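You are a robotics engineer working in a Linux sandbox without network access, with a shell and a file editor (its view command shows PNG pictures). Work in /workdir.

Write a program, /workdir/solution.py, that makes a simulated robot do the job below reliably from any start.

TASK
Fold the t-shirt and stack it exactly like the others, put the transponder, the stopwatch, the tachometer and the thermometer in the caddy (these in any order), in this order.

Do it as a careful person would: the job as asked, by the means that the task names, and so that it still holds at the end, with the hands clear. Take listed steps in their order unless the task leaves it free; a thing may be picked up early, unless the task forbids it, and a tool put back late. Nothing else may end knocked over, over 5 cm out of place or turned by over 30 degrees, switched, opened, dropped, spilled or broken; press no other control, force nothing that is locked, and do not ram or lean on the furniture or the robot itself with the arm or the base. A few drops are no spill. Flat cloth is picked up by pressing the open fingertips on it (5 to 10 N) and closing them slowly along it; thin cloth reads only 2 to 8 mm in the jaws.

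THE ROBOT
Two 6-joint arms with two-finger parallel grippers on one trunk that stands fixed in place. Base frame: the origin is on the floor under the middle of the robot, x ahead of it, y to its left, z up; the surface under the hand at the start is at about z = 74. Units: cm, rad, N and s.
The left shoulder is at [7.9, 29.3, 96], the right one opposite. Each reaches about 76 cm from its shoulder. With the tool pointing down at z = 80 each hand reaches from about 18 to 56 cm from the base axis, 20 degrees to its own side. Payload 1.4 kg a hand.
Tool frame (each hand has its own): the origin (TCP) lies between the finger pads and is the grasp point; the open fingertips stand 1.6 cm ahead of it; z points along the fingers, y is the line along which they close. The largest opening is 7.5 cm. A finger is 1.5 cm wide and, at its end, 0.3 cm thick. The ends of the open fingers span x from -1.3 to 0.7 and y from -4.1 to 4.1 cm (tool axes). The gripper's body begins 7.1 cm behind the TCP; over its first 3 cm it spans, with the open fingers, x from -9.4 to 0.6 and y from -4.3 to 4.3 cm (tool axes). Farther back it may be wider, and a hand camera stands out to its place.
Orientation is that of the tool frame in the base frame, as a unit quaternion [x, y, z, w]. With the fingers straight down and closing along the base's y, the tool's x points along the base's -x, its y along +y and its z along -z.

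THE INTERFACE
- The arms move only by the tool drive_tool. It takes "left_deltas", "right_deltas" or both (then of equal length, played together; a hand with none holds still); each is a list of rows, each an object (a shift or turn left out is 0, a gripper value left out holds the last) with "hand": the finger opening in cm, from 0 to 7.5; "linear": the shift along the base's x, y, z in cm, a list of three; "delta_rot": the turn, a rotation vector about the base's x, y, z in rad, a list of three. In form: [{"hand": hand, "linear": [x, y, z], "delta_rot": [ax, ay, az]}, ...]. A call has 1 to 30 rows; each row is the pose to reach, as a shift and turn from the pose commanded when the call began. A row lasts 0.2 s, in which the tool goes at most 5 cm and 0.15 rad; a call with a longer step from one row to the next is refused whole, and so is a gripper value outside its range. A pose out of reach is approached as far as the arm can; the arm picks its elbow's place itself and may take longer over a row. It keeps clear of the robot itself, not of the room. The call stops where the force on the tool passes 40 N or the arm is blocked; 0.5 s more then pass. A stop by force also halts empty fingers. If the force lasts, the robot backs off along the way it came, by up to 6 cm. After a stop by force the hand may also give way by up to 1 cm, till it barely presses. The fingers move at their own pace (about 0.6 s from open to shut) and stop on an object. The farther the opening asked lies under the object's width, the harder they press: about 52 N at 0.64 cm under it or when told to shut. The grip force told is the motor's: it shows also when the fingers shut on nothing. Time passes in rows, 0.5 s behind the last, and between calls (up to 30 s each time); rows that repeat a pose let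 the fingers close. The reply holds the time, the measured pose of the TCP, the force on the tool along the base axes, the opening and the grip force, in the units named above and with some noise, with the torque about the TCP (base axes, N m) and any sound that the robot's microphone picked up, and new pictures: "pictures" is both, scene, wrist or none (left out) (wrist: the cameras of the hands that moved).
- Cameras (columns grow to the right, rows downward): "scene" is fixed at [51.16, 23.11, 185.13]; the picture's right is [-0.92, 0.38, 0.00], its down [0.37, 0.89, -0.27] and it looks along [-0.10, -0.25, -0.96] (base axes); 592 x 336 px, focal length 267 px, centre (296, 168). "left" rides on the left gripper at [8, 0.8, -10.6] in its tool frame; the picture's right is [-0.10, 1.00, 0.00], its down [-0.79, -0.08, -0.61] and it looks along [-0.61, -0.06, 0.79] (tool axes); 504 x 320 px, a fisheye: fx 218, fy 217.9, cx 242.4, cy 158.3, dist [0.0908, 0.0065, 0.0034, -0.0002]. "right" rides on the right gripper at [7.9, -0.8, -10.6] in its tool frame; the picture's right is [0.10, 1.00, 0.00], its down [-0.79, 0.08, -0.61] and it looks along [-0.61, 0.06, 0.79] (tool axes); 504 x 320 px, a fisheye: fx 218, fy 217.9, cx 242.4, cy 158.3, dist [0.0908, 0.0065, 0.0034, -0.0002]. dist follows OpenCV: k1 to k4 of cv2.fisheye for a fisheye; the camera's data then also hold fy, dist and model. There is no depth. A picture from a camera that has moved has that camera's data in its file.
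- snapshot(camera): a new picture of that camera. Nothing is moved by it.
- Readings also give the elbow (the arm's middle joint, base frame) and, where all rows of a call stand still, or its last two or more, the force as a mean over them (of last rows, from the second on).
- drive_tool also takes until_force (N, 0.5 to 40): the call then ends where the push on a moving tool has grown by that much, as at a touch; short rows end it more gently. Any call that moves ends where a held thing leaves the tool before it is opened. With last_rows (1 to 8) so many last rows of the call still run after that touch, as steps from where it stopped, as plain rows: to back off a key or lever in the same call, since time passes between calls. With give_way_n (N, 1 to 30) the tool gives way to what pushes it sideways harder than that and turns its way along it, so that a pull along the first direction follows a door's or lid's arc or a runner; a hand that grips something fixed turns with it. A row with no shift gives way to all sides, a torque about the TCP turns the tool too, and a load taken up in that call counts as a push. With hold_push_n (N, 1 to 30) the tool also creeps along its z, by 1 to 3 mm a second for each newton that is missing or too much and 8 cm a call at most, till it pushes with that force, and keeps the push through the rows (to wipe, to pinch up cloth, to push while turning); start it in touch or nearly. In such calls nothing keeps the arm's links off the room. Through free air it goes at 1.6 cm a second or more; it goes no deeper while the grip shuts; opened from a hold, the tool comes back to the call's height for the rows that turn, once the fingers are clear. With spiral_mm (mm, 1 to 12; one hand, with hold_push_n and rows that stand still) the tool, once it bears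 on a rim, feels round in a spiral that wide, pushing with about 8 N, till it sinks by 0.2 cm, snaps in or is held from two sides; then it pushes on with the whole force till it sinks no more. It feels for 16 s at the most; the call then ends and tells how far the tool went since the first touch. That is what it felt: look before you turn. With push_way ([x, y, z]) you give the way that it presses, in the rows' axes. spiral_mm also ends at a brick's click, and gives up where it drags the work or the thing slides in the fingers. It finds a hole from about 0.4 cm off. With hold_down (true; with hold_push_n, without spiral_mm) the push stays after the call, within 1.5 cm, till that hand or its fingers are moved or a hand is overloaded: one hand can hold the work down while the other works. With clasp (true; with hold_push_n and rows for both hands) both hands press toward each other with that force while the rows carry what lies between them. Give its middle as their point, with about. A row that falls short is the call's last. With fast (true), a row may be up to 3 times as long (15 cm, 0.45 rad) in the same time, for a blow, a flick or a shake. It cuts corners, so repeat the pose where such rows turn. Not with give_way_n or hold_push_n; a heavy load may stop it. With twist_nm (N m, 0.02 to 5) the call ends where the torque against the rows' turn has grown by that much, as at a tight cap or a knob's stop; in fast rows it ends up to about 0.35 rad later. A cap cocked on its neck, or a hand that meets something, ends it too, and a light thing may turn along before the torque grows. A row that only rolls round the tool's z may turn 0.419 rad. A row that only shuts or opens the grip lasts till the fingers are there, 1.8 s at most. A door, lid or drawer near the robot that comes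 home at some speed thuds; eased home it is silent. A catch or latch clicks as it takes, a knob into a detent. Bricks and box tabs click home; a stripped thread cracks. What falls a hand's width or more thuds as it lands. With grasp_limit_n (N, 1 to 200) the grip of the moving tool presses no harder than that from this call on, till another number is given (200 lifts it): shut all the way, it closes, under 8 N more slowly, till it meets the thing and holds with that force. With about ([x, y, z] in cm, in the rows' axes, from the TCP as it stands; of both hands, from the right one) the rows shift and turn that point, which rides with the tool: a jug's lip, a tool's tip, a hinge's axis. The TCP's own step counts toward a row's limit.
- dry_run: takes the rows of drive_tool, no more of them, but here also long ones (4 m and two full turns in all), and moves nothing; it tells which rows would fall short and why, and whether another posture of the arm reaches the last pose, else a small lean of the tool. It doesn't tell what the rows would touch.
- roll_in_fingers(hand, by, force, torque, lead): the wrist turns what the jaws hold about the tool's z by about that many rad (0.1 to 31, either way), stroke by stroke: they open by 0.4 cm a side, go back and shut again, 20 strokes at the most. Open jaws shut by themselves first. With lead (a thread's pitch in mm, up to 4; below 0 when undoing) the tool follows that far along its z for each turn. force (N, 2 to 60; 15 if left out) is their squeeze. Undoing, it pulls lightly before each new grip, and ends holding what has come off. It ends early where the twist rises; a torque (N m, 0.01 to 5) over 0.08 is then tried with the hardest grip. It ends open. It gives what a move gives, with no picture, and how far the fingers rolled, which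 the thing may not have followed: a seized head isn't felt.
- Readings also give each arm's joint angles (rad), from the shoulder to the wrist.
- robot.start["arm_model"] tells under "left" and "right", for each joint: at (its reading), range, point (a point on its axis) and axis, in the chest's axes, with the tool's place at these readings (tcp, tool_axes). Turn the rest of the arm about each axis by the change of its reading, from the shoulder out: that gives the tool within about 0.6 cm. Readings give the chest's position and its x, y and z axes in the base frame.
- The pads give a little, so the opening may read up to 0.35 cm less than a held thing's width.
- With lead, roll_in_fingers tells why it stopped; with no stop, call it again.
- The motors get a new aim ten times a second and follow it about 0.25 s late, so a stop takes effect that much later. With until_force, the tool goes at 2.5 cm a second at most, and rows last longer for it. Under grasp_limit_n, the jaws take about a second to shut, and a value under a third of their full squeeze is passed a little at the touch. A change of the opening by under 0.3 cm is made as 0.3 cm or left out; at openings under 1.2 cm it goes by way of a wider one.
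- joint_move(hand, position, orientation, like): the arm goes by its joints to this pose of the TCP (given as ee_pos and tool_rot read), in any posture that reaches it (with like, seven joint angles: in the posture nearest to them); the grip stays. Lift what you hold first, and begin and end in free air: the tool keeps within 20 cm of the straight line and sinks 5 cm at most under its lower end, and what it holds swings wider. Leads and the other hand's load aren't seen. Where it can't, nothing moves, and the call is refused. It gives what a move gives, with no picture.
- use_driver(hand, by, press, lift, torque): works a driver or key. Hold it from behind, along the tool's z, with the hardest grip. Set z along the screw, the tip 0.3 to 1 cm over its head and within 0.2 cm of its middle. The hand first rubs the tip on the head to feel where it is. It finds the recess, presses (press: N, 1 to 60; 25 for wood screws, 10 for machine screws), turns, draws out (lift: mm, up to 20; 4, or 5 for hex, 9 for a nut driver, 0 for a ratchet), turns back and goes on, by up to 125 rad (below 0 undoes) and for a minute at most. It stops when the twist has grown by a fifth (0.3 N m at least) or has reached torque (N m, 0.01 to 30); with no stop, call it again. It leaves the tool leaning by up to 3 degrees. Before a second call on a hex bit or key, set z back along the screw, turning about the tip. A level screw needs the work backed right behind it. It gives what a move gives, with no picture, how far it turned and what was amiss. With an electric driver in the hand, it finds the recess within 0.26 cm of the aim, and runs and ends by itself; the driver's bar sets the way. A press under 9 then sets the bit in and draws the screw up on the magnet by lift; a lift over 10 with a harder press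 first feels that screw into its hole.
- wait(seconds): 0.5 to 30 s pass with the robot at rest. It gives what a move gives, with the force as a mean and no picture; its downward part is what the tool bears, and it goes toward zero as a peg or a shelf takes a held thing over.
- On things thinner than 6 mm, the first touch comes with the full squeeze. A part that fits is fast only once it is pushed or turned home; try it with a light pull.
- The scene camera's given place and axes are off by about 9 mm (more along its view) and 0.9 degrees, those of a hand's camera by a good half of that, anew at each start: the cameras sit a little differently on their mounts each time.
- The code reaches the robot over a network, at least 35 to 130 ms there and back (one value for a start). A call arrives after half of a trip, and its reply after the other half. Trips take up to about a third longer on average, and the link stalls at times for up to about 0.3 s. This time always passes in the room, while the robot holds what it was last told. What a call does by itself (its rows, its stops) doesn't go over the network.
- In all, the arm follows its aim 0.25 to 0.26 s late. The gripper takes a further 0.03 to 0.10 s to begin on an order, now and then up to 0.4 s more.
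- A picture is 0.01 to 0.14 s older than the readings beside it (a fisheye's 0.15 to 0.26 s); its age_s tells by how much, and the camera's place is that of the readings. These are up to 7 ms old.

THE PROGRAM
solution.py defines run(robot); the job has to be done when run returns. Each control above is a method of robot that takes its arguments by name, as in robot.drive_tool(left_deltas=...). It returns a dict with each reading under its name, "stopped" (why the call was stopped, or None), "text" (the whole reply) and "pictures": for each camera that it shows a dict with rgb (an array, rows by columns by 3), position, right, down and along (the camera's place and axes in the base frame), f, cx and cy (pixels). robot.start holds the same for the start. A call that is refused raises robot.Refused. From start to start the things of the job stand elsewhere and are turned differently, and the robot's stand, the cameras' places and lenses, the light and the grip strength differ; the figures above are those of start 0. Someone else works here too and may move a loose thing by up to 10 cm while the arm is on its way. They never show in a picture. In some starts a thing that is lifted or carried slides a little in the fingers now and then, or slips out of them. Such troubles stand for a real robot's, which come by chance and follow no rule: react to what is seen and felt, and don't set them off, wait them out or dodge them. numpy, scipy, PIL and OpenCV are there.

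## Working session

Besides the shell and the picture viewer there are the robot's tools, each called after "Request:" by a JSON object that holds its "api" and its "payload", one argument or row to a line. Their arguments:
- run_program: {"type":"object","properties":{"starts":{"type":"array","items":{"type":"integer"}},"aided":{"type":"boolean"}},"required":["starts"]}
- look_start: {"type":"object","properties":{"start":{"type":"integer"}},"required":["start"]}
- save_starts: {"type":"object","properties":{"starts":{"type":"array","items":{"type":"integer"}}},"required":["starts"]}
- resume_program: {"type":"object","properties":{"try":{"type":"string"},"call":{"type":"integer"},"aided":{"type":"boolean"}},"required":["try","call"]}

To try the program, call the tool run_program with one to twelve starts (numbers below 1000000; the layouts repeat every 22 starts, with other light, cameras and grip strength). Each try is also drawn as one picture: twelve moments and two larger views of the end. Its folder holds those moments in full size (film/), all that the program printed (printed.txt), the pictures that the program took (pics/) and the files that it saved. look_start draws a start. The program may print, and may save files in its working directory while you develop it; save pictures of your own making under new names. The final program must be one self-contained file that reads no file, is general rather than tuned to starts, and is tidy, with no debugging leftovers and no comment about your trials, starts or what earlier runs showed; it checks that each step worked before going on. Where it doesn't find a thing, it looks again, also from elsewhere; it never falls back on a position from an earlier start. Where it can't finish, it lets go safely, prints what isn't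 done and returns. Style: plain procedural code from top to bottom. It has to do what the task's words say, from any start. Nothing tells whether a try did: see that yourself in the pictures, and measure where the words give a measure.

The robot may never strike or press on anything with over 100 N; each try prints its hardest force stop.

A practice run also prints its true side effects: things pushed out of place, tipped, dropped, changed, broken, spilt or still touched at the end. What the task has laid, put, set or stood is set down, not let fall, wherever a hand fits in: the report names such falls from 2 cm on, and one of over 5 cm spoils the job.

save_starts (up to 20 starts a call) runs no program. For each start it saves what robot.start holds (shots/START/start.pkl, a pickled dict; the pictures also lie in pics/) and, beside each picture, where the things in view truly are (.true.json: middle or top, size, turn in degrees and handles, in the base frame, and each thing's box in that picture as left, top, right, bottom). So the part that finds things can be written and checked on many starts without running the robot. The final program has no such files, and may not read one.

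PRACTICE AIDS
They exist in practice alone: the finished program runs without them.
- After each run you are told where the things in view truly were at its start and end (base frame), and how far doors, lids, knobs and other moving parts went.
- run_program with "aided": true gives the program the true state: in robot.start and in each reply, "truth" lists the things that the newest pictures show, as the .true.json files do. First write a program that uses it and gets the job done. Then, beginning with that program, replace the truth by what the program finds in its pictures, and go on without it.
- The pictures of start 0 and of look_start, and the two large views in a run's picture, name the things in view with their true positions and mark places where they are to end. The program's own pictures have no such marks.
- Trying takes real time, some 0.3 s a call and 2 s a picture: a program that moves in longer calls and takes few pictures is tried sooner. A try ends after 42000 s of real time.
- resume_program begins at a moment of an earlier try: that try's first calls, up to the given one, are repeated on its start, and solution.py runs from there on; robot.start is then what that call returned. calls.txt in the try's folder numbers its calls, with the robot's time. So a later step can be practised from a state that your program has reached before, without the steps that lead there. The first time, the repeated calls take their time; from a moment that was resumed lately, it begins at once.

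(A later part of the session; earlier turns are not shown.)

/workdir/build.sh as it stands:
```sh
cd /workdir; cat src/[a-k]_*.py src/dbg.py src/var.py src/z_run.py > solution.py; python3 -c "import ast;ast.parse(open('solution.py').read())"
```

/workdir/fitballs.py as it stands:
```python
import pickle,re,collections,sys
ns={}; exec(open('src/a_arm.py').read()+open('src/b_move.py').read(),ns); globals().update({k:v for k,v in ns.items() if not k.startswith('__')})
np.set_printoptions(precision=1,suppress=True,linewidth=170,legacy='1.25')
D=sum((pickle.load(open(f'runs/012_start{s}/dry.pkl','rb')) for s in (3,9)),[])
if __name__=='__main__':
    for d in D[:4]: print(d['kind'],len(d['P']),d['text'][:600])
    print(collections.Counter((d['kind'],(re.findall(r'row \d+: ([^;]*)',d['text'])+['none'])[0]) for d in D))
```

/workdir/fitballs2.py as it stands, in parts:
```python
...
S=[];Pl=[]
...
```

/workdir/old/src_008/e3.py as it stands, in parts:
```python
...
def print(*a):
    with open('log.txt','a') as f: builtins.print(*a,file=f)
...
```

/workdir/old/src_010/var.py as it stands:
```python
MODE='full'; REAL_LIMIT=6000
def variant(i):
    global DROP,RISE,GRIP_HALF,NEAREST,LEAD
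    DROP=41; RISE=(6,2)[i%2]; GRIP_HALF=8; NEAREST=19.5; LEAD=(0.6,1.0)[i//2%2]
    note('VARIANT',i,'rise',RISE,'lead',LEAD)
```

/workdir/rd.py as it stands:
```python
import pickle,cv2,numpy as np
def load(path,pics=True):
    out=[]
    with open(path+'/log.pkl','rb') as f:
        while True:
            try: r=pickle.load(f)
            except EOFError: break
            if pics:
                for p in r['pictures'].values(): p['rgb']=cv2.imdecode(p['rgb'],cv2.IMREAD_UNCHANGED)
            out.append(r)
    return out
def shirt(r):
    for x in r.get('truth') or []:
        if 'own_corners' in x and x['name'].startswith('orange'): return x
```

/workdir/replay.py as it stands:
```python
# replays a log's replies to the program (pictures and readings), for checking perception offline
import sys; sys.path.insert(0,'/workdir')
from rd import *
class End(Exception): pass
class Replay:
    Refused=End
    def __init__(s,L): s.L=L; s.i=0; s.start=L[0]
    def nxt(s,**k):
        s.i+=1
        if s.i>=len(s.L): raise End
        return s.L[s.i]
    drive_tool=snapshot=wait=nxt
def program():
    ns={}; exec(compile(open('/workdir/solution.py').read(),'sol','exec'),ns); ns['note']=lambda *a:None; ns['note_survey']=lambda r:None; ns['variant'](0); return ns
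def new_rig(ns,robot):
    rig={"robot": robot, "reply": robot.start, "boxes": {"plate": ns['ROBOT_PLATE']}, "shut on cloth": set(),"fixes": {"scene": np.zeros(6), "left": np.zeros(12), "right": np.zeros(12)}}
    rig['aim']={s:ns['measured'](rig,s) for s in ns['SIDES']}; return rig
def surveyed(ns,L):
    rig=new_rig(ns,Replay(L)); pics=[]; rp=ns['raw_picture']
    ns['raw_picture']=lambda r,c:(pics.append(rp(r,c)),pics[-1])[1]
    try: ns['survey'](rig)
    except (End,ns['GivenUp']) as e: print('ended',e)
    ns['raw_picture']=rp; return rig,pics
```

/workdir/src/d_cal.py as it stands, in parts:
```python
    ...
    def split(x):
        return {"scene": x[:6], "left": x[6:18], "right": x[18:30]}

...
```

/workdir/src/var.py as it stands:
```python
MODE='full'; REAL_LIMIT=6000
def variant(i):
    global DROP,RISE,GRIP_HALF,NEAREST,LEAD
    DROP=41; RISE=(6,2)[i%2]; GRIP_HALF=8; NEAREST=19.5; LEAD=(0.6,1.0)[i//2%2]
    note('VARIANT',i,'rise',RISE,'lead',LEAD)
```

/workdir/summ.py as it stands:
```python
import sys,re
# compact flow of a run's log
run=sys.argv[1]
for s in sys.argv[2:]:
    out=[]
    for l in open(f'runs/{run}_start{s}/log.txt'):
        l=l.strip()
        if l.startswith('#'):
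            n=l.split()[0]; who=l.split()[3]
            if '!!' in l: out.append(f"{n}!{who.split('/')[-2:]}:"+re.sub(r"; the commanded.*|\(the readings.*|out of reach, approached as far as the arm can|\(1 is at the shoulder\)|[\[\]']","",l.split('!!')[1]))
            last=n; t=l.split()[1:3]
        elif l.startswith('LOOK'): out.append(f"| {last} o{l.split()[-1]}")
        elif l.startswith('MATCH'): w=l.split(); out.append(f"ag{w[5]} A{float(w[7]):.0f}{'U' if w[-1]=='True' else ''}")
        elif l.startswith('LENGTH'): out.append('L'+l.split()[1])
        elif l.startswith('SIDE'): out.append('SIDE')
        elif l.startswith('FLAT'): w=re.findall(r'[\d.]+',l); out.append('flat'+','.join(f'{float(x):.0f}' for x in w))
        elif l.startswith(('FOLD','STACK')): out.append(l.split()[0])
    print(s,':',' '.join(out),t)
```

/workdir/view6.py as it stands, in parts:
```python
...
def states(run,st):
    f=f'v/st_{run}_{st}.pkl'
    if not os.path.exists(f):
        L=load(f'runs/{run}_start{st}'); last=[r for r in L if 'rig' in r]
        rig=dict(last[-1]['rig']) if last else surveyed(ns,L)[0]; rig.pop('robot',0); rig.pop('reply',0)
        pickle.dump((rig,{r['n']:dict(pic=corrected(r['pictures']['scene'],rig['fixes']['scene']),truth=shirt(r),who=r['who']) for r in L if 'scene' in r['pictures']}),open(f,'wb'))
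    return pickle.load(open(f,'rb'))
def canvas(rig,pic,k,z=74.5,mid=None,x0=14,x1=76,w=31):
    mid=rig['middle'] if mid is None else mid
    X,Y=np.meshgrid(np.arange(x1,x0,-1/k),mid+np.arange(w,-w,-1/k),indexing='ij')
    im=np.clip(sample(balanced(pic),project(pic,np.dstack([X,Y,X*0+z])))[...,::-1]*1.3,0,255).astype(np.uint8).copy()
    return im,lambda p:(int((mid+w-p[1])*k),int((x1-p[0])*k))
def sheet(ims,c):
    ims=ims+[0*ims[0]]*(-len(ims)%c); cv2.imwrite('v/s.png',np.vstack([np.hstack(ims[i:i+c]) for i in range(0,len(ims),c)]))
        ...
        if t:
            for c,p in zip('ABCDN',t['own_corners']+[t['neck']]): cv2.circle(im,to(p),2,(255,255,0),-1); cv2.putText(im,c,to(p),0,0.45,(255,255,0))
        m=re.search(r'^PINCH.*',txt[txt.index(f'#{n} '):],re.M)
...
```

View /workdir/v/s.png

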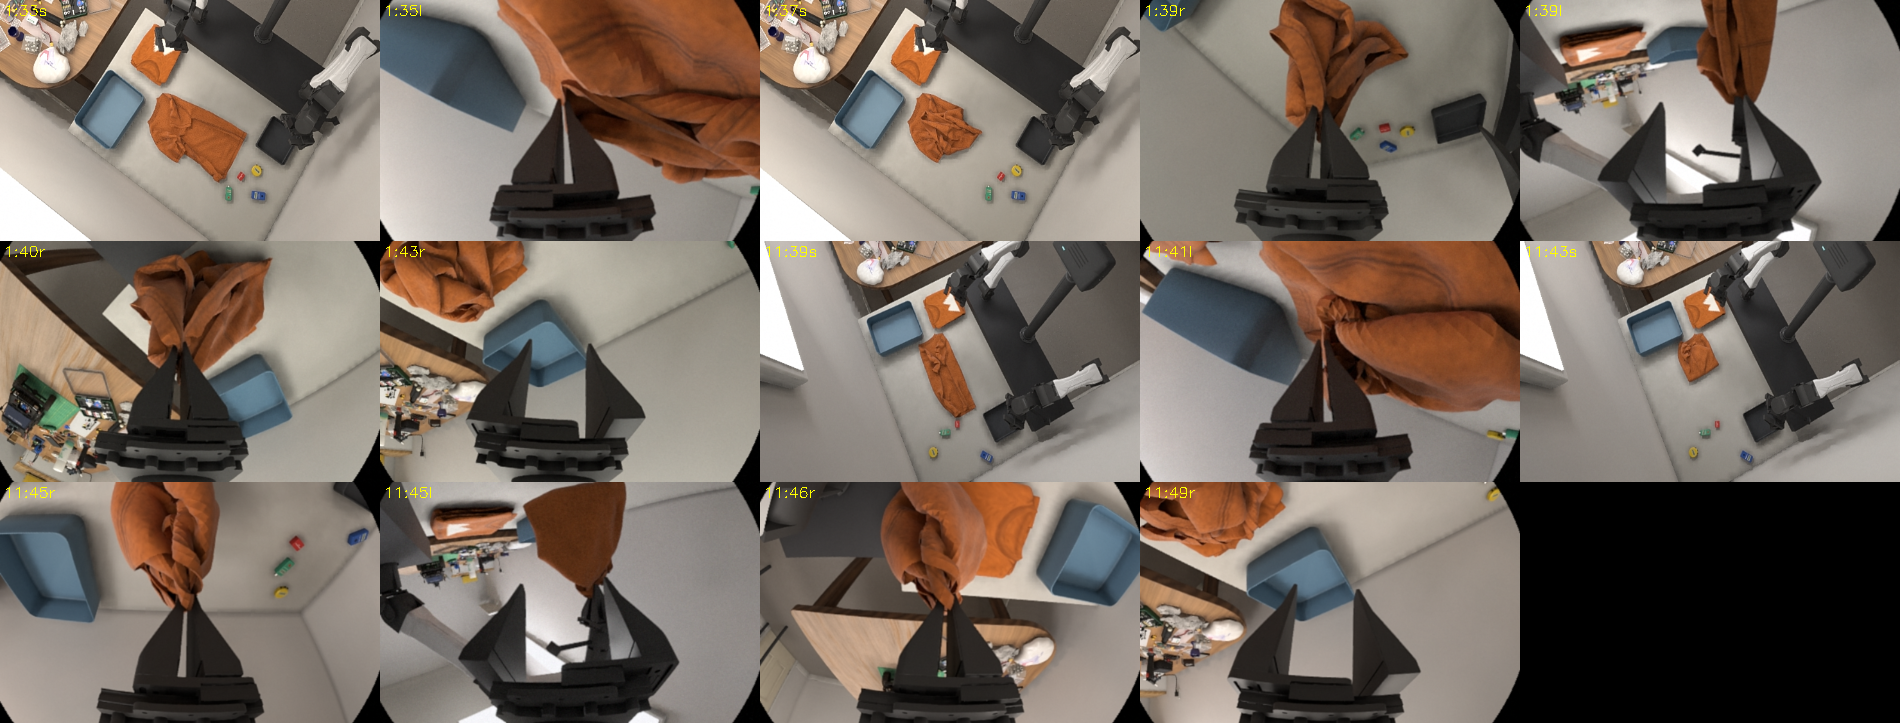

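```bash
cd /workdir && sh build.sh && timeout 500 python3 view6.py 010 8 3.8 1: 0: 11: && python3 summ.py 010 0 1 11
```

```text
0 : | #16 o0.16 ag0.14 A262 L41.2 L45.6 | #33 o0.64 ag0.36 A1092U SIDE | #40 o0.69 ag0.4 A1190 flat209,395,0,100 SIDE | #46 o0.75 ag0.36 A1287 flat149,284,0,50 SIDE | #52 o0.84 ag0.44 A1457 flat32,114,1,13 SIDE | #58 o0.94 ag0.85 A1634 flat0,1,0,6 FOLD | #63 o0.71 FOLD | #68 o0.5 FOLD | #73 o0.27 STACK #75!['stack_packet', 'glide']: left hand : row 5 (row 5: the arm would meet the other arm; short by 1.0 cm and 0.035 rad) ['t=None', 'real=4977']
1 : | #16 o0.17 ag0.15 A261 L45.1 L52.4 | #33 o0.6 ag0.5 A1047 flat337,408,0,280 SIDE #34!['lay_by_side', 'pinch']: stopped in row 26 (left hand): the force on the tool passed its limit at 114 N  | #37 o0.59 ag0.48 A1033 flat369,452,0,245 SIDE | #43 o0.93 ag0.71 A1638 flat1,14,3,8 FOLD | #48 o0.68 FOLD #49!['fold_over', 'pinch']: "right hand : row 21 (row 21: the arm would meet the robots body; short by 1.3 cm and 0.0 rad)" | #52 o0.68 FOLD | #57 o0.49 FOLD | #62 o0.27 STACK ['t=None', 'real=4774']
11 : | #16 o0.17 ag0.16 A267 L44.0 L54 | #33 o0.52 ag0.43 A929 flat336,439,0,428 SIDE | #39 o0.73 ag0.53 A1324 flat225,277,0,83 SIDE | #45 o0.85 ag0.58 A1539 flat50,88,0,32 SIDE | #51 o0.89 ag0.73 A1624 flat0,20,0,5 FOLD | #56 o0.71 FOLD | #61 o0.54 FOLD | #66 o0.27 STACK ['t=None', 'real=5091']
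```

View /workdir/v/s.png

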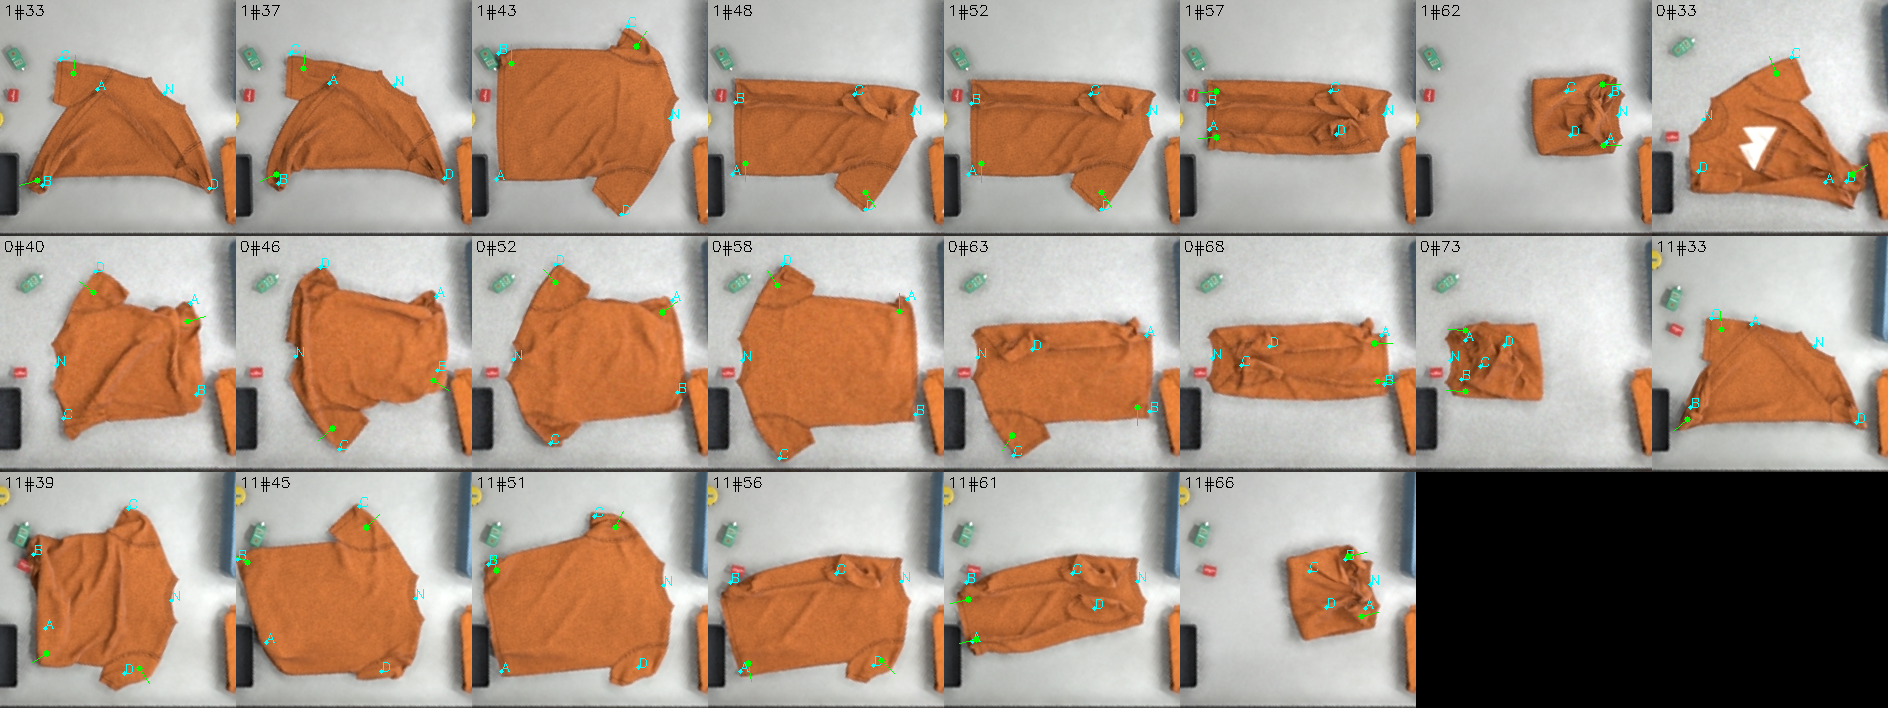

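```bash
cd /workdir && for r in 007 008 009; do d=$(ls -d runs/${r}_start* | head -1); echo "== $d"; grep -A1 -E "^def (fold|stack|carry|lay|place|s_lay|trans)" $d/solution.py | grep -v '^--' | cut -c1-170; done; for d in runs/009_start* runs/008_start*; do echo $d $(grep '^#' $d/log.txt | awk '{print $4}' | cut -d/ -f1 | uniq | tail -4 | tr '\n' ' '); done; ls *.py *.md *.txt 2>/dev/null | tr '\n' ' '
```

```text
== runs/007_start11
def lay_down(rig, span, drop, near, yaws):
    """Both hands, span apart, let the shirt hang and draw it over the table toward the robot, to x = near."""
== runs/008_start0
def layout_id(robot):
    T={x['name']:x for x in robot.start['truth']}
def lay(rig,span,yaws,drop,end,way,rise={'left':0,'right':0},run=7):
    travel=0 if way>0 else np.pi
def fold(rig,jobs,gap=None,high=1.0,land=2.0):
    # jobs: side -> (inner finger point, inward angle, its distance from the fold line)
== runs/009_start10
def placed(frame, points):
    """Points given in a frame (x, y, angle), in the base frame."""
def lay_out(rig, ends, drops, travel, yaws, final_yaws, run):
    """The path on which the hanging shirt is trailed onto the table, till the fingertips are at their ends."""
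def lay_by_side(rig, mask, frame, face_up):
    """Takes a hem corner and the sleeve above it, and lays the shirt down sideways with its front below."""
def fold_over(rig, spots, distances, travel, landing):
    """Pinches the spots and carries them on arcs, each over its distance along travel. True if nothing slipped."""
def fold_side(rig, mask, frame, side):
    """Folds one side with its sleeve onto the back."""
def fold_hem(rig, mask, frame):
    """Folds the hem up onto the shoulders."""
def stack_packet(rig, mask, frame):
    """Takes the folded shirt by both shoulders and lays it, front up, on the pile."""
def fold_shirt(rig):
    mask, frame = spread_shirt(rig)
def layout_id(robot):
    T={x['name']:x for x in robot.start['truth']}
runs/009_start10 survey look_at_shirt
runs/009_start11 survey look_at_shirt
runs/009_start14 survey
runs/009_start15 survey look_at_shirt
runs/009_start18 survey
runs/009_start19 survey look_at_shirt
runs/009_start2 survey look_at_shirt
runs/009_start20 survey
runs/009_start21 survey
runs/009_start4 survey look_at_shirt
runs/009_start5 survey
runs/009_start7 survey look_at_shirt
runs/008_start0 go
runs/008_start1 go
runs/008_start10 go
runs/008_start11 go
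runs/008_start2 go
runs/008_start3 go
runs/008_start4 go
runs/008_start5 go
runs/008_start6 go
runs/008_start7 go
runs/008_start8 go
runs/008_start9 go
cal1.py cal2.py cal3.py cal4.py cal5.py cal6.py ds.py ev.py exp_dry.py fake.py fitballs.py fitballs2.py g2.py gapchk.py lay.py mont.py mt.py ortho.py pinchstat.py rd.py replay.py sheet.py solution.py st.py sub.py summ.py sv.py sv2.py t4.py t5.py t6.py t7.py tpl.py view1.py view2.py view3.py view4.py view5.py view6.py 
```

```bash
cd /workdir && timeout 550 python3 view6.py 010 10 3.1 2: 3: 4: 5: 6: 7: 8: 9: 10: && python3 -c "
import cv2; print(cv2.imread('v/s.png').shape)"
```

```text
(1351, 1930, 3)
```

View /workdir/v/s.png

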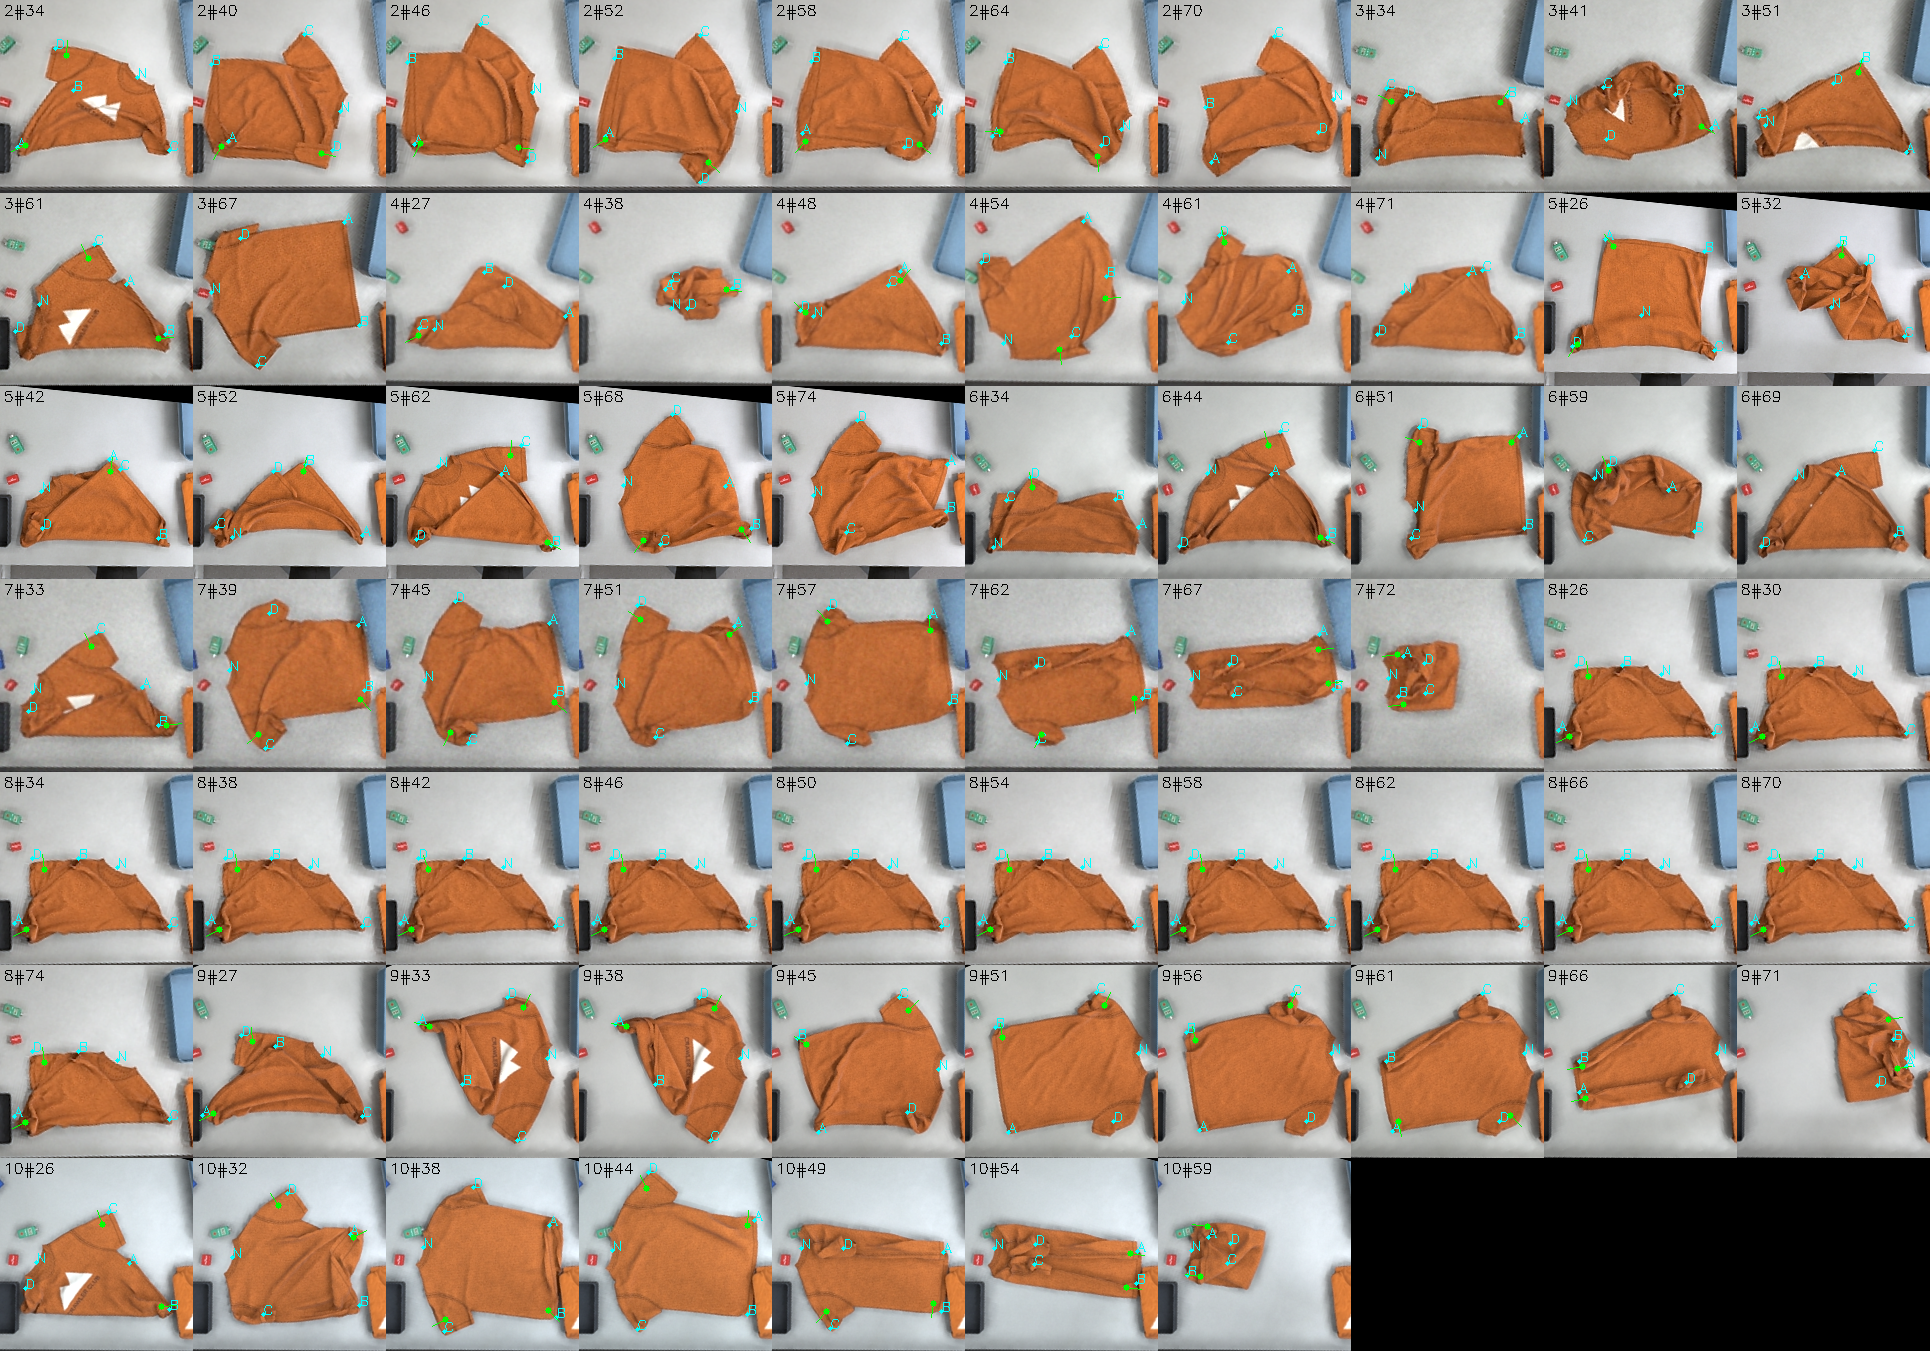

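```bash
cd /workdir && cat > z1.py <<'E'
from view6 import *
ims=[]
for a in "1:43:C 1:43:B 11:51:D 11:51:C 11:45:D 9:51:D 9:51:C 9:45:D 7:39:D 7:45:C 7:51:C 7:57:D 7:57:C 10:38:D 10:44:C 6:51:D 6:51:C 3:67:D 0:58:D 0:58:A 2:40:D 2:40:A 10:32:C 0:40:C".split():
    st,n,c=a.split(':'); rig,S=states('010',int(st)); s=S[int(n)]; p=s['truth']['own_corners']['ABCD'.index(c)]
    im,to=canvas(rig,s['pic'],8,mid=p[1],x0=round(p[0])-12,x1=round(p[0])+12,w=12); cv2.circle(im,to(p),2,(255,255,0),-1); cv2.putText(im,f"{a} z{p[2]-74:.1f}",(3,15),0,0.5,(0,0,0)); ims.append(im)
sheet(ims,8)
E
timeout 200 python3 z1.py; grep -E "PINCH|SIDE|lay_by" runs/010_start7/log.txt | tail -14 | cut -c1-230
```

```text
#46 t=118.8 real=2940 spread_shirt/lay_by_side/pinch L[27.1 15.5 75.7] F[-2  5 20] g0.38/6 R[ 36.9 -17.2  76.1] F[-4 -2 13] g0.29/58 
#47 t=126.0 real=3165 spread_shirt/lay_by_side/glide L[ 58.4  19.9 110.9] F[2 0 0] g0.38/6 R[ 67.6 -14.2 109.1] F[8 3 4] g0.29/58 
#48 t=129.4 real=3259 spread_shirt/lay_by_side/glide L[23.7 15.2 77. ] F[-1  0  1] g0.38/7 R[ 34.3 -17.7  77. ] F[2 0 0] g0.26/58 
#49 t=131.1 real=3295 spread_shirt/lay_by_side/let_go L[23.4 15.7 89.4] F[-2  0 -2] g4.96/0 R[ 32.4 -17.4  88.9] F[ 0 -1 -2] g4.96/0 
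SIDE OPTIONS [(2.0, 0.08, 0.12, 0.41), (3.03, 0.05, 3.26, 0.29)]
PINCH {'right': (array([ 58.1, -11.6]), 2.18, [0.28, 0.05, -0.96], 0.51), 'left': (array([62.9, 16.9]), -2.16, [0.36, -0.22, -0.91], -0.55)}
#52 t=140.1 real=3383 spread_shirt/lay_by_side/pinch L[64.3 17.6 76.2] F[3 0 4] g0.22/58 R[ 59.1 -12.   76.3] F[2 1 5] g0.22/58 
#53 t=147.3 real=3561 spread_shirt/lay_by_side/glide L[47.  17.9 94.5] F[-2  0  0] g0.22/58 R[ 45.8 -16.6  93.7] F[-5 -1 -2] g0.22/58 
#54 t=149.5 real=3638 spread_shirt/lay_by_side/glide L[64.8 19.9 76.8] F[-10   1   1] g0.22/58 R[ 61.9 -14.6  76.8] F[9 2 0] g0.22/58 
#55 t=151.3 real=3688 spread_shirt/lay_by_side/let_go L[63.9 20.6 88.7] F[0 0 0] g5.02/0 R[ 61.1 -15.4  89.8] F[-9 -2 -2] g5.02/0 
PINCH {'right': (array([ 59.5, -14.2]), 3.25, [0.43, -0.48, -0.77], -0.86), 'left': (array([62.2, 19.1]), 3.85, [0.32, -0.3, -0.9], -0.77)}
PINCH {'right': (array([ 37.4, -17.7]), 0.11, [0.0, 0.0, -1.0], -4.6), 'left': (array([25.9, 12.1]), -0.49, [-0.02, -0.01, -1.0], -1.56)}
PINCH {'left': (array([ 42.4, -18. ]), 1.69, [0.53, -0.56, -0.64], -0.78), 'right': (array([ 53.1, -15. ]), 1.69, [0.02, -0.06, -1.0], 1.12)}
PINCH {'right': (array([35.6, 20. ]), -1.45, [0.65, 0.29, -0.7], 0.41), 'left': (array([51.5, 21.9]), -1.45, [-0.02, -0.01, -1.0], 0.06)}
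```

View /workdir/v/s.png

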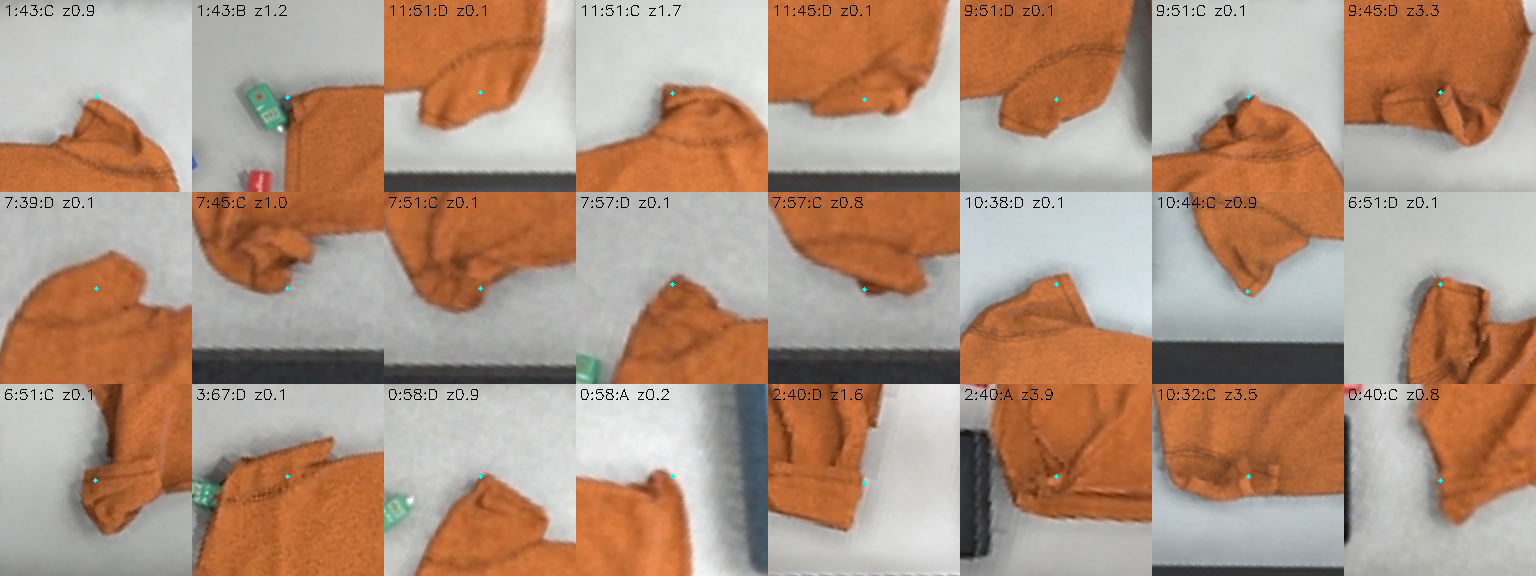

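```bash
cd /workdir && cat fitballs2.py | head -40; cat replay.py; for s in 0 1 7 10 11; do grep -A2 STACK runs/010_start$s/log.txt | cut -c1-220; done; grep -E "^#(1|13|16|17|18) " runs/010_start7/log.txt | cut -c1-90; python3 -c "
import json
for x in json.load(open('shots/0/pics/000_scene.true.json'))['things']: print({k:v for k,v in x.items() if k not in('box',)})"
```

```text
from fitballs import *
def frames(s,pose):
    q=joints_for(s,*pose)[0]; c=arm_chain(s,q)[0]; ac=level(q[0]+np.pi/2); F=[]
    for i in range(3):
        e=unit(c[i+1]-c[i]); F.append(np.c_[np.cross(e,ac),ac,e,c[i]])
    F.append(np.c_[pose[1],pose[0]]); return np.array(F)
S=[];Pl=[]
for d in D:
    m=re.search(r'short: row ([\d, ]+)\(',d['text']); n=len(d['P']); bad=[int(x)-1 for x in m.group(1).replace(',',' ').split()] if m else []
    if bad and bad[0]<n-17: continue
    idx=[(bad[0],1),(bad[0]-1,0)] if bad else [(n-1,0),(n-4,0),(n-7,0)]
    for i,y in idx:
        if i>=n-17: (Pl if d['kind'] else S).append((frames(d['s'],d['P'][i]),frames(OTHER[d['s']],d['other_aim']),y))
import ev as E
from rd import load
for st,n in ((10,60),(0,75),(7,74),(5,28),(8,27)):
    L=load(f'runs/010_start{st}',False); aim,rows=E.aims(L)[n]; k=int(re.search(r'row (\d+)',L[n]['text']).group(1))-1
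    S.append((frames('left',rows['left'][k]),frames('right',rows['right'][k]),1))
L=load('runs/010_start1',False); Pl.append((frames('right',E.aims(L)[49][1]['right'][20]),S[0][0],1))
A,B,Y=map(np.array,zip(*S)); PA,_,PY=map(np.array,zip(*Pl))
# capsules: frame, x0,z0, x1,z1, half-y, r, n
C0=[(0,0,0,0,26.4,0,5,7),(1,0,0,0,0,0,4.5,1),(1,4,7,0,25.2,0,4.5,5),(2,0,7.4,0,7.4,0,4.2,1),(2,5,7.4,5,7.4,0,4,1),
    (3,-.3,-.6,-.3,-.6,0,2,1),(3,-2.5,-4,-2.5,-4,0,3.6,1),(3,-4.4,-8.5,-4.4,-8.5,0,5.2,1),(3,-4.4,-13,-4.4,-13,0,4.2,1),(3,3,-13,3,-13,0,1.8,1),(3,8,-11.5,8,-11.5,0,2.2,1),(3,-7,-8.5,-7,-8.5,0,3.5,1)]
P0=np.array([c[1:5]+c[6:7] for c in C0],float)
def balls(P):
    fr=[];L=[];R=[]
    for c,p in zip(C0,P):
        for t in np.linspace(0,1,c[7]): fr.append(c[0]); L.append([p[0]+t*(p[2]-p[0]),0,p[1]+t*(p[3]-p[1]),1]); R.append(p[4])
    return np.array(fr),np.array(L),np.array(R)
def ev(x):
    P=P0+x[:-4].reshape(-1,5); fr,L,R=balls(P); w=lambda F:np.einsum('nbij,bj->nbi',F[:,fr],L)
    G=np.linalg.norm(w(A)[:,:,None]-w(B)[:,None],axis=3)-R[:,None]-R
    p=w(PA); g=(box_gaps([(4,0,0,13.5+x[-3],43+x[-4],89+x[-2])],p.reshape(-1,3)).reshape(len(p),-1)-R)[:,6:]
    return G.min((1,2)),g.min(1)-x[-1],G,g
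def res(x):
    g,h=ev(x)[:2]; return np.r_[np.logaddexp(0,4*(2*Y-1)*(g-1))/4,0.5*x]
def rep(x):
    g,h,G,H=ev(x); print('arm coll',np.percentile(g[Y==1],[5,25,50,75,95,100]),'free',np.percentile(g[Y==0],[0,5,25,50]),'plate coll',np.percentile(h[PY==1],[5,50,95,100]),'free',np.percentile(h[PY==0],[0,5,25]))
x=np.zeros(P0.size+4); rep(x)
x=optimize.least_squares(res,x,max_nfev=60).x; rep(x); print(P0+x[:-4].reshape(-1,5),x[-4:])
# replays a log's replies to the program (pictures and readings), for checking perception offline
import sys; sys.path.insert(0,'/workdir')
from rd import *
class End(Exception): pass
class Replay:
    Refused=End
    def __init__(s,L): s.L=L; s.i=0; s.start=L[0]
    def nxt(s,**k):
        s.i+=1
        if s.i>=len(s.L): raise End
        return s.L[s.i]
    drive_tool=snapshot=wait=nxt
def program():
    ns={}; exec(compile(open('/workdir/solution.py').read(),'sol','exec'),ns); ns['note']=lambda *a:None; ns['note_survey']=lambda r:None; ns['variant'](0); return ns
def new_rig(ns,robot):
    rig={"robot": robot, "reply": robot.start, "boxes": {"plate": ns['ROBOT_PLATE']}, "shut on cloth": set(),"fixes": {"scene": np.zeros(6), "left": np.zeros(12), "right": np.zeros(12)}}
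    rig['aim']={s:ns['measured'](rig,s) for s in ns['SIDES']}; return rig
def surveyed(ns,L):
    rig=new_rig(ns,Replay(L)); pics=[]; rp=ns['raw_picture']
    ns['raw_picture']=lambda r,c:(pics.append(rp(r,c)),pics[-1])[1]
    try: ns['survey'](rig)
    except (End,ns['GivenUp']) as e: print('ended',e)
    ns['raw_picture']=rp; return rig,pics
STACK length 24.7 width [-11.1   8.1] cost 0.5
PINCH {'right': (array([35.2, 21.4]), -1.59, [0.7, 0.31, -0.65], 0.4), 'left': (array([51.2, 21.2]), -1.59, [0.02, -0.0, -1.0], -0.02)}
#74 t=211.4 real=4799 stack_packet/pinch L[51.9 22.  76.1] F[-3  3  6] g0.43/16 R[34.9 23.2 76.4] F[1 2 3] g0.28/52 
STACK length 23.3 width [-9.6 10.6] cost 0.56
PINCH {'left': (array([ 37.7, -21. ]), -4.7, [0.69, -0.25, -0.68], -0.34), 'right': (array([ 53.7, -20.8]), -4.7, [0.16, 0.09, -0.98], 0.49)}
#63 t=180.7 real=4186 stack_packet/pinch L[ 37.3 -22.6  76.5] F[ 0 -3  2] g0.2/51 R[ 54.8 -21.5  76.1] F[ 2 -2  6] g0.36/60 
STACK length 23.8 width [-11.1   9.8] cost 0.38
PINCH {'right': (array([35.6, 20. ]), -1.45, [0.65, 0.29, -0.7], 0.41), 'left': (array([51.5, 21.9]), -1.45, [-0.02, -0.01, -1.0], 0.06)}
#73 t=208.4 real=4717 stack_packet/pinch L[52.1 22.6 75.8] F[-3  1  4] g0.42/12 R[35.8 22.4 77.5] F[0 3 6] g0.7/12 
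STACK length 23.2 width [-9.7  9.9] cost 6.77
PINCH {'right': (array([37.9, 31.7]), -1.71, [0.47, 0.69, -0.55], 0.72), 'left': (array([53.8, 29.5]), -1.71, [-0.03, 0.1, -0.99], -0.6)}
#60 t=164.6 real=3991 stack_packet/pinch L[57.1 31.9 79.3] F[ 3 -1  0] g6.04/0 R[37.1 34.5 78.7] F[0 1 0] g6.01/0  !! ['the left upper arm leant on something, up to 35 N', 'stopped in row 20 (right hand): the force on th
STACK length 22.2 width [-11.2  11.1] cost 0.78
PINCH {'left': (array([ 38.1, -19.1]), -4.5, [-0.22, -0.53, -0.82], 1.1), 'right': (array([ 53.7, -15.7]), -4.5, [0.04, 0.06, -1.0], 0.53)}
#67 t=186.1 real=4580 stack_packet/pinch L[ 40.6 -20.   77.6] F[ 4 -2  6] g0.75/45 R[ 54.7 -16.2  76.1] F[ 3 -1  6] g0.27/59 
#1 t=1.7 real=6 survey/overview L[ 21.   14.4 102.8] F[-2  3 -3] g0.0/44 R[ 21.1 -13.9 103
#13 t=None real=59 survey 
#16 t=None real=88 spread_shirt/look_at_shirt 
#17 t=27.3 real=322 spread_shirt/pick_up_corner/pinch L[52.9  7.3 76.5] F[5 0 6] g0.42/7 
#18 t=31.4 real=556 spread_shirt/open_up/take_far_end L[ 47.   -1.1 134.3] F[-1  0  0] g0.
{'name': 'orange club t-shirt', 'centre': [44.0, 0.3, 77.7], 'corners': [[53.7, 0.4, 80.6], [41.9, 12.7, 75.0], [33.3, 0.1, 74.3], [46.0, -9.6, 75.4]], 'top_z': 85.9, 'own_corners': [[45.2, -6.5, 74.2], [42.2, -2.1, 74.2], [43.0, 11.3, 74.1], [50.3, -1.1, 74.5]], 'lies_open': 0.16, 'neck': [44.7, 3.7, 79.8]}
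{'name': 'transponder', 'centre': [40.1, 29.0, 74.8], 'size': [3.4, 2.6, 1.7], 'yaw': -88.0, 'tilt': 0, 'foot_top_z': [74.0, 75.7]}
{'name': 'race caddy', 'top': [28.2, 36.7, 74.4], 'size': [15.4, 15.4], 'yaw': -90.0}
{'name': 'stopwatch', 'centre': [51.9, 40.1, 74.8], 'size': [4.8, 5.2, 1.7], 'yaw': 148.0, 'tilt': 0, 'foot_top_z': [74.0, 75.7]}
{'name': 'tachometer', 'centre': [40.3, 39.9, 74.9], 'size': [3.4, 6.4, 1.9], 'yaw': 169.0, 'tilt': 0, 'foot_top_z': [74.0, 75.9]}
{'name': 'thermometer', 'centre': [63.9, 26.0, 74.9], 'size': [2.8, 6.4, 1.8], 'yaw': -144.0, 'tilt': 0, 'foot_top_z': [74.0, 75.8]}
{'name': 'caddy', 'centre': [28.2, 36.7, 75.7], 'size': [16.0, 16.0, 3.5], 'yaw': -90.0, 'tilt': 0, 'foot_top_z': [74.0, 77.5]}
{'name': 'folded club t-shirt', 'centre': [30.4, -32.9, 77.1], 'size': [21.5, 24.4, 2.1], 'yaw': -83.0, 'tilt': 0, 'foot_top_z': [76.1, 78.1]}
{'name': 'folded club t-shirt', 'centre': [30.7, -33.3, 75.0], 'size': [21.5, 24.4, 2.1], 'yaw': -85.0, 'tilt': 0, 'foot_top_z': [73.8, 76.2]}
```

```bash
cd /workdir && cat > z2.py <<'E'
from view6 import *
ims=[]
for a in "1:62 0:73 7:72 10:59 11:66".split():
    st,n=a.split(':'); rig,S=states('010',int(st)); s=S[int(n)]; t=s['truth']; p=np.mean(t['own_corners'][2:],0)
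    im,to=canvas(rig,s['pic'],10,z=76,mid=round(p[1]),x0=round(p[0])-17,x1=round(p[0])+17,w=17)
    for c,q in zip('ABCDN',t['own_corners']+[t['neck']]): cv2.circle(im,to(q),2,(255,255,0),-1); cv2.putText(im,f"{c}{q[2]-74:.0f}",to(q),0,0.4,(255,255,0))
    cv2.putText(im,f"{a} top{t['top_z']-74:.1f}",(3,15),0,0.5,(0,0,0)); ims.append(im)
sheet(ims,5)
L=load('runs/010_start0',False); print([l for l in L[75]['text'].split('\n') if not l.startswith(('left_','right_','chest'))],L[75]['stopped'])
L=load('runs/010_start1',False); print([l for l in L[34]['text'].split('\n') if not l.startswith(('left_','right_','chest'))],L[34]['stopped'])
E
timeout 200 python3 z2.py; timeout 400 python3 fitballs2.py 2>&1 | tail -14
```

```text
['t: 214.0', 'left hand out of reach, approached as far as the arm can: row 5 (row 5: the arm would meet the other arm; short by 1.0 cm and 0.035 rad)', "left joints allow a turn about the tool's z of: [0.0, -1.745]", "right joints allow a turn about the tool's z of: [1.396, 0.0]"] None
['t: 76.1', "left joints allow a turn about the tool's z of: [2.269, -1.92]", "right joints allow a turn about the tool's z of: [2.618, -1.571]", 'stops so far: 1, the hardest at 114 N', 'stopped in row 26 (left hand): the force on the tool passed its limit at 114 N (the readings are from after the stop); the commanded pose is now the measured one'] stopped in row 26 (left hand): the force on the tool passed its limit at 114 N (the readings are from after the stop); the commanded pose is now the measured one
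 [  2.7 -12.9   3.  -13.    1.1]
 [  7.9 -12.3   8.  -11.5   1.1]
 [ -6.5  -8.6  -7.   -8.5   2.9]] [0. 0. 0. 0.]
[  0   0   0   0   0   2   5   0   1   3   1   8  19   7 140   8  14  36   2   1  25] [ 0  0  0  0  0  0  0  0  0  0  0  0  0  0  0 11 38 18  0  0  6]
real [ 0.7  0.9  0.9 -0.3  1.3] 1.3704562445824893
4.6 16 tcp [ 22.9 -27.4  91.3] cam [ 11.5 -27.4  99.4] body [ 23.3 -33.5  99. ] sh [  7.8 -30.9  96. ]
4.5 16 tcp [ 22.1 -30.4  91.5] cam [ 11.5 -29.2 100.5] body [ 22.7 -36.3  99.3] sh [  7.7 -31.1  96. ]
4.0 20 tcp [24.8 24.2 84.6] cam [14.3 27.6 93.3] body [27.3 24.8 94.1] sh [ 8.  29.6 96. ]
3.7 16 tcp [ 22.2 -38.8  89.2] cam [ 14.3 -28.4  94.2] body [ 26.9 -32.7  95.3] sh [  8.  -29.6  96. ]
3.3 16 tcp [ 23.4 -29.6  86.1] cam [ 13.5 -27.5  95.8] body [ 26.3 -31.1  95.4] sh [  8.  -30.1  96. ]
2.7 16 tcp [ 22.7 -35.6  86.3] cam [ 13.3 -30.5  95.3] body [ 25.5 -35.9  95.7] sh [  7.9 -30.5  96. ]
2.0 15 tcp [19.7 31.7 89.1] cam [ 12.2  27.4 100.1] body [22.9 35.  97.9] sh [ 7.9 30.6 96. ]
1.4 17 tcp [ 23.6 -15.4  75.5] cam [ 31.3 -25.5  81.4] body [ 23.7 -15.3  85.4] sh [  7.8 -29.1  96. ]
1.3 16 tcp [19.4 19.  82.4] cam [22.  32.5 84.9] body [25.2 20.7 90.2] sh [ 8.  29.7 96. ]
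```

View /workdir/v/s.png

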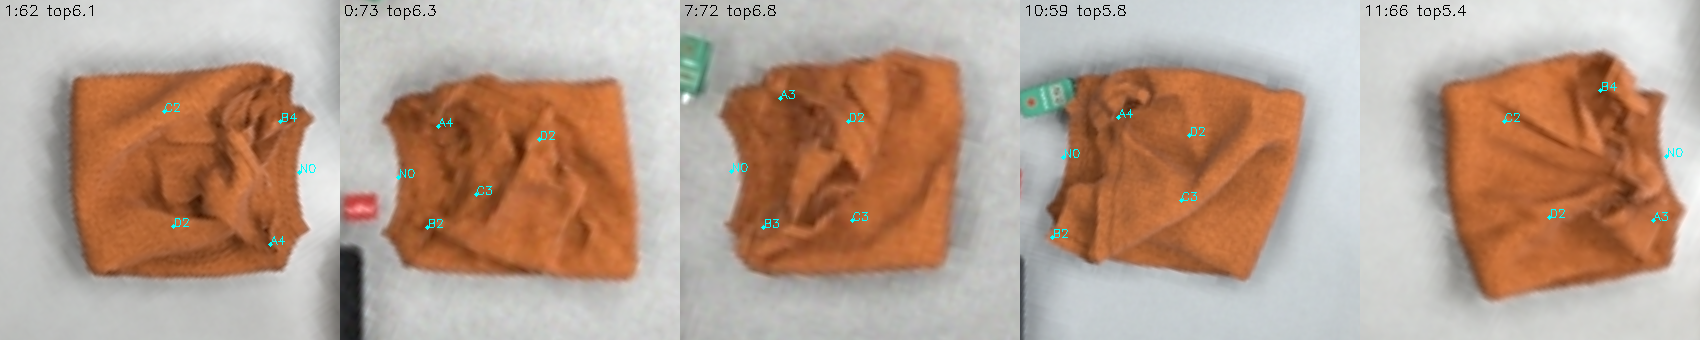

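```bash
cd /workdir && head -12 fitballs.py | cut -c1-200; cat > z3.py <<'E'
import pickle,glob,re,collections
for f in glob.glob('runs/012*/*.pkl'): print(f)
from fitballs import D
C=collections.Counter(re.sub(r'[\d.]+(, [\d.]+)*','N',d['text'])[:330] for d in D)
for t,n in C.most_common(6): print(n,repr(t))
E
timeout 300 python3 z3.py 2>&1 | tail -9; timeout 400 python3 fitballs2.py 2>&1 | tail -24 | head -13; grep -n dry_run exp_dry.py | cut -c1-200
```

```text
import pickle,re,collections,sys
ns={}; exec(open('src/a_arm.py').read()+open('src/b_move.py').read(),ns); globals().update({k:v for k,v in ns.items() if not k.startswith('__')})
np.set_printoptions(precision=1,suppress=True,linewidth=170,legacy='1.25')
D=sum((pickle.load(open(f'runs/012_start{s}/dry.pkl','rb')) for s in (3,9)),[])
if __name__=='__main__':
    for d in D[:4]: print(d['kind'],len(d['P']),d['text'][:600])
    print(collections.Counter((d['kind'],(re.findall(r'row \d+: ([^;]*)',d['text'])+['none'])[0]) for d in D))
runs/012_start9/dry.pkl
runs/012_start3/dry.pkl
301 'every row is in reach'
31 'right hand would fall short: row N (row N: the arm would meet the other arm; short by N cm and N rad; no clear posture reaches the last pose from here; it does with the tool turned by [N] rad about the base axes)'
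20 'left hand would fall short: row N (row N: the arm would meet the other arm; short by N cm and N rad; no clear posture reaches the last pose from here; it does with the tool turned by [-N, -N, -N] rad about the base axes)'
18 'left hand would fall short: row N (row N: the arm would meet the other arm; short by N cm and N rad; no clear posture reaches the last pose from here; it does with the tool turned by [-N, -N] rad about the base axes)'
17 'right hand would fall short: row N (row N: the arm would meet the other arm; short by N cm and N rad; no clear posture reaches the last pose from here; it does with the tool turned by [N, -N] rad about the base axes)'
15 "left hand would fall short: row N (row N: the arm would meet the robot's body; short by N cm and N rad; no clear posture reaches the last pose from here)"
arm coll [-0.5  0.3  0.9  1.5  2.2  3.3] free [-0.8  0.6  1.8  2.8] plate coll [-1.5 -0.1  3.5  4.6] free [-2.3 -1.1 -0.3]
[[  0.4  -0.1   0.3  26.9   5.5]
 [  0.    0.    0.    0.    4.5]
 [  3.3   6.8   1.3  25.4   4.2]
 [  0.1   6.3   0.    7.4   4.2]
 [  6.3   6.6   5.    7.4   3.5]
 [ -1.3  -0.6  -0.3  -0.6   1.4]
 [ -2.   -5.5  -2.5  -4.    3.9]
 [ -5.   -8.   -4.4  -8.5   4.6]
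 [ -4.  -13.   -4.4 -13.    3.2]
 [  2.7 -12.9   3.  -13.    1.1]
 [  7.9 -12.3   8.  -11.5   1.1]
 [ -6.5  -8.6  -7.   -8.5   2.9]] [0. 0. 0. 0.]
26:            try: r = robot.dry_run(**{s + "_deltas": [dict(linear=(p - p0).tolist(), delta_rot=turn_between(a0, x).tolist()) for p, x in P]})
```

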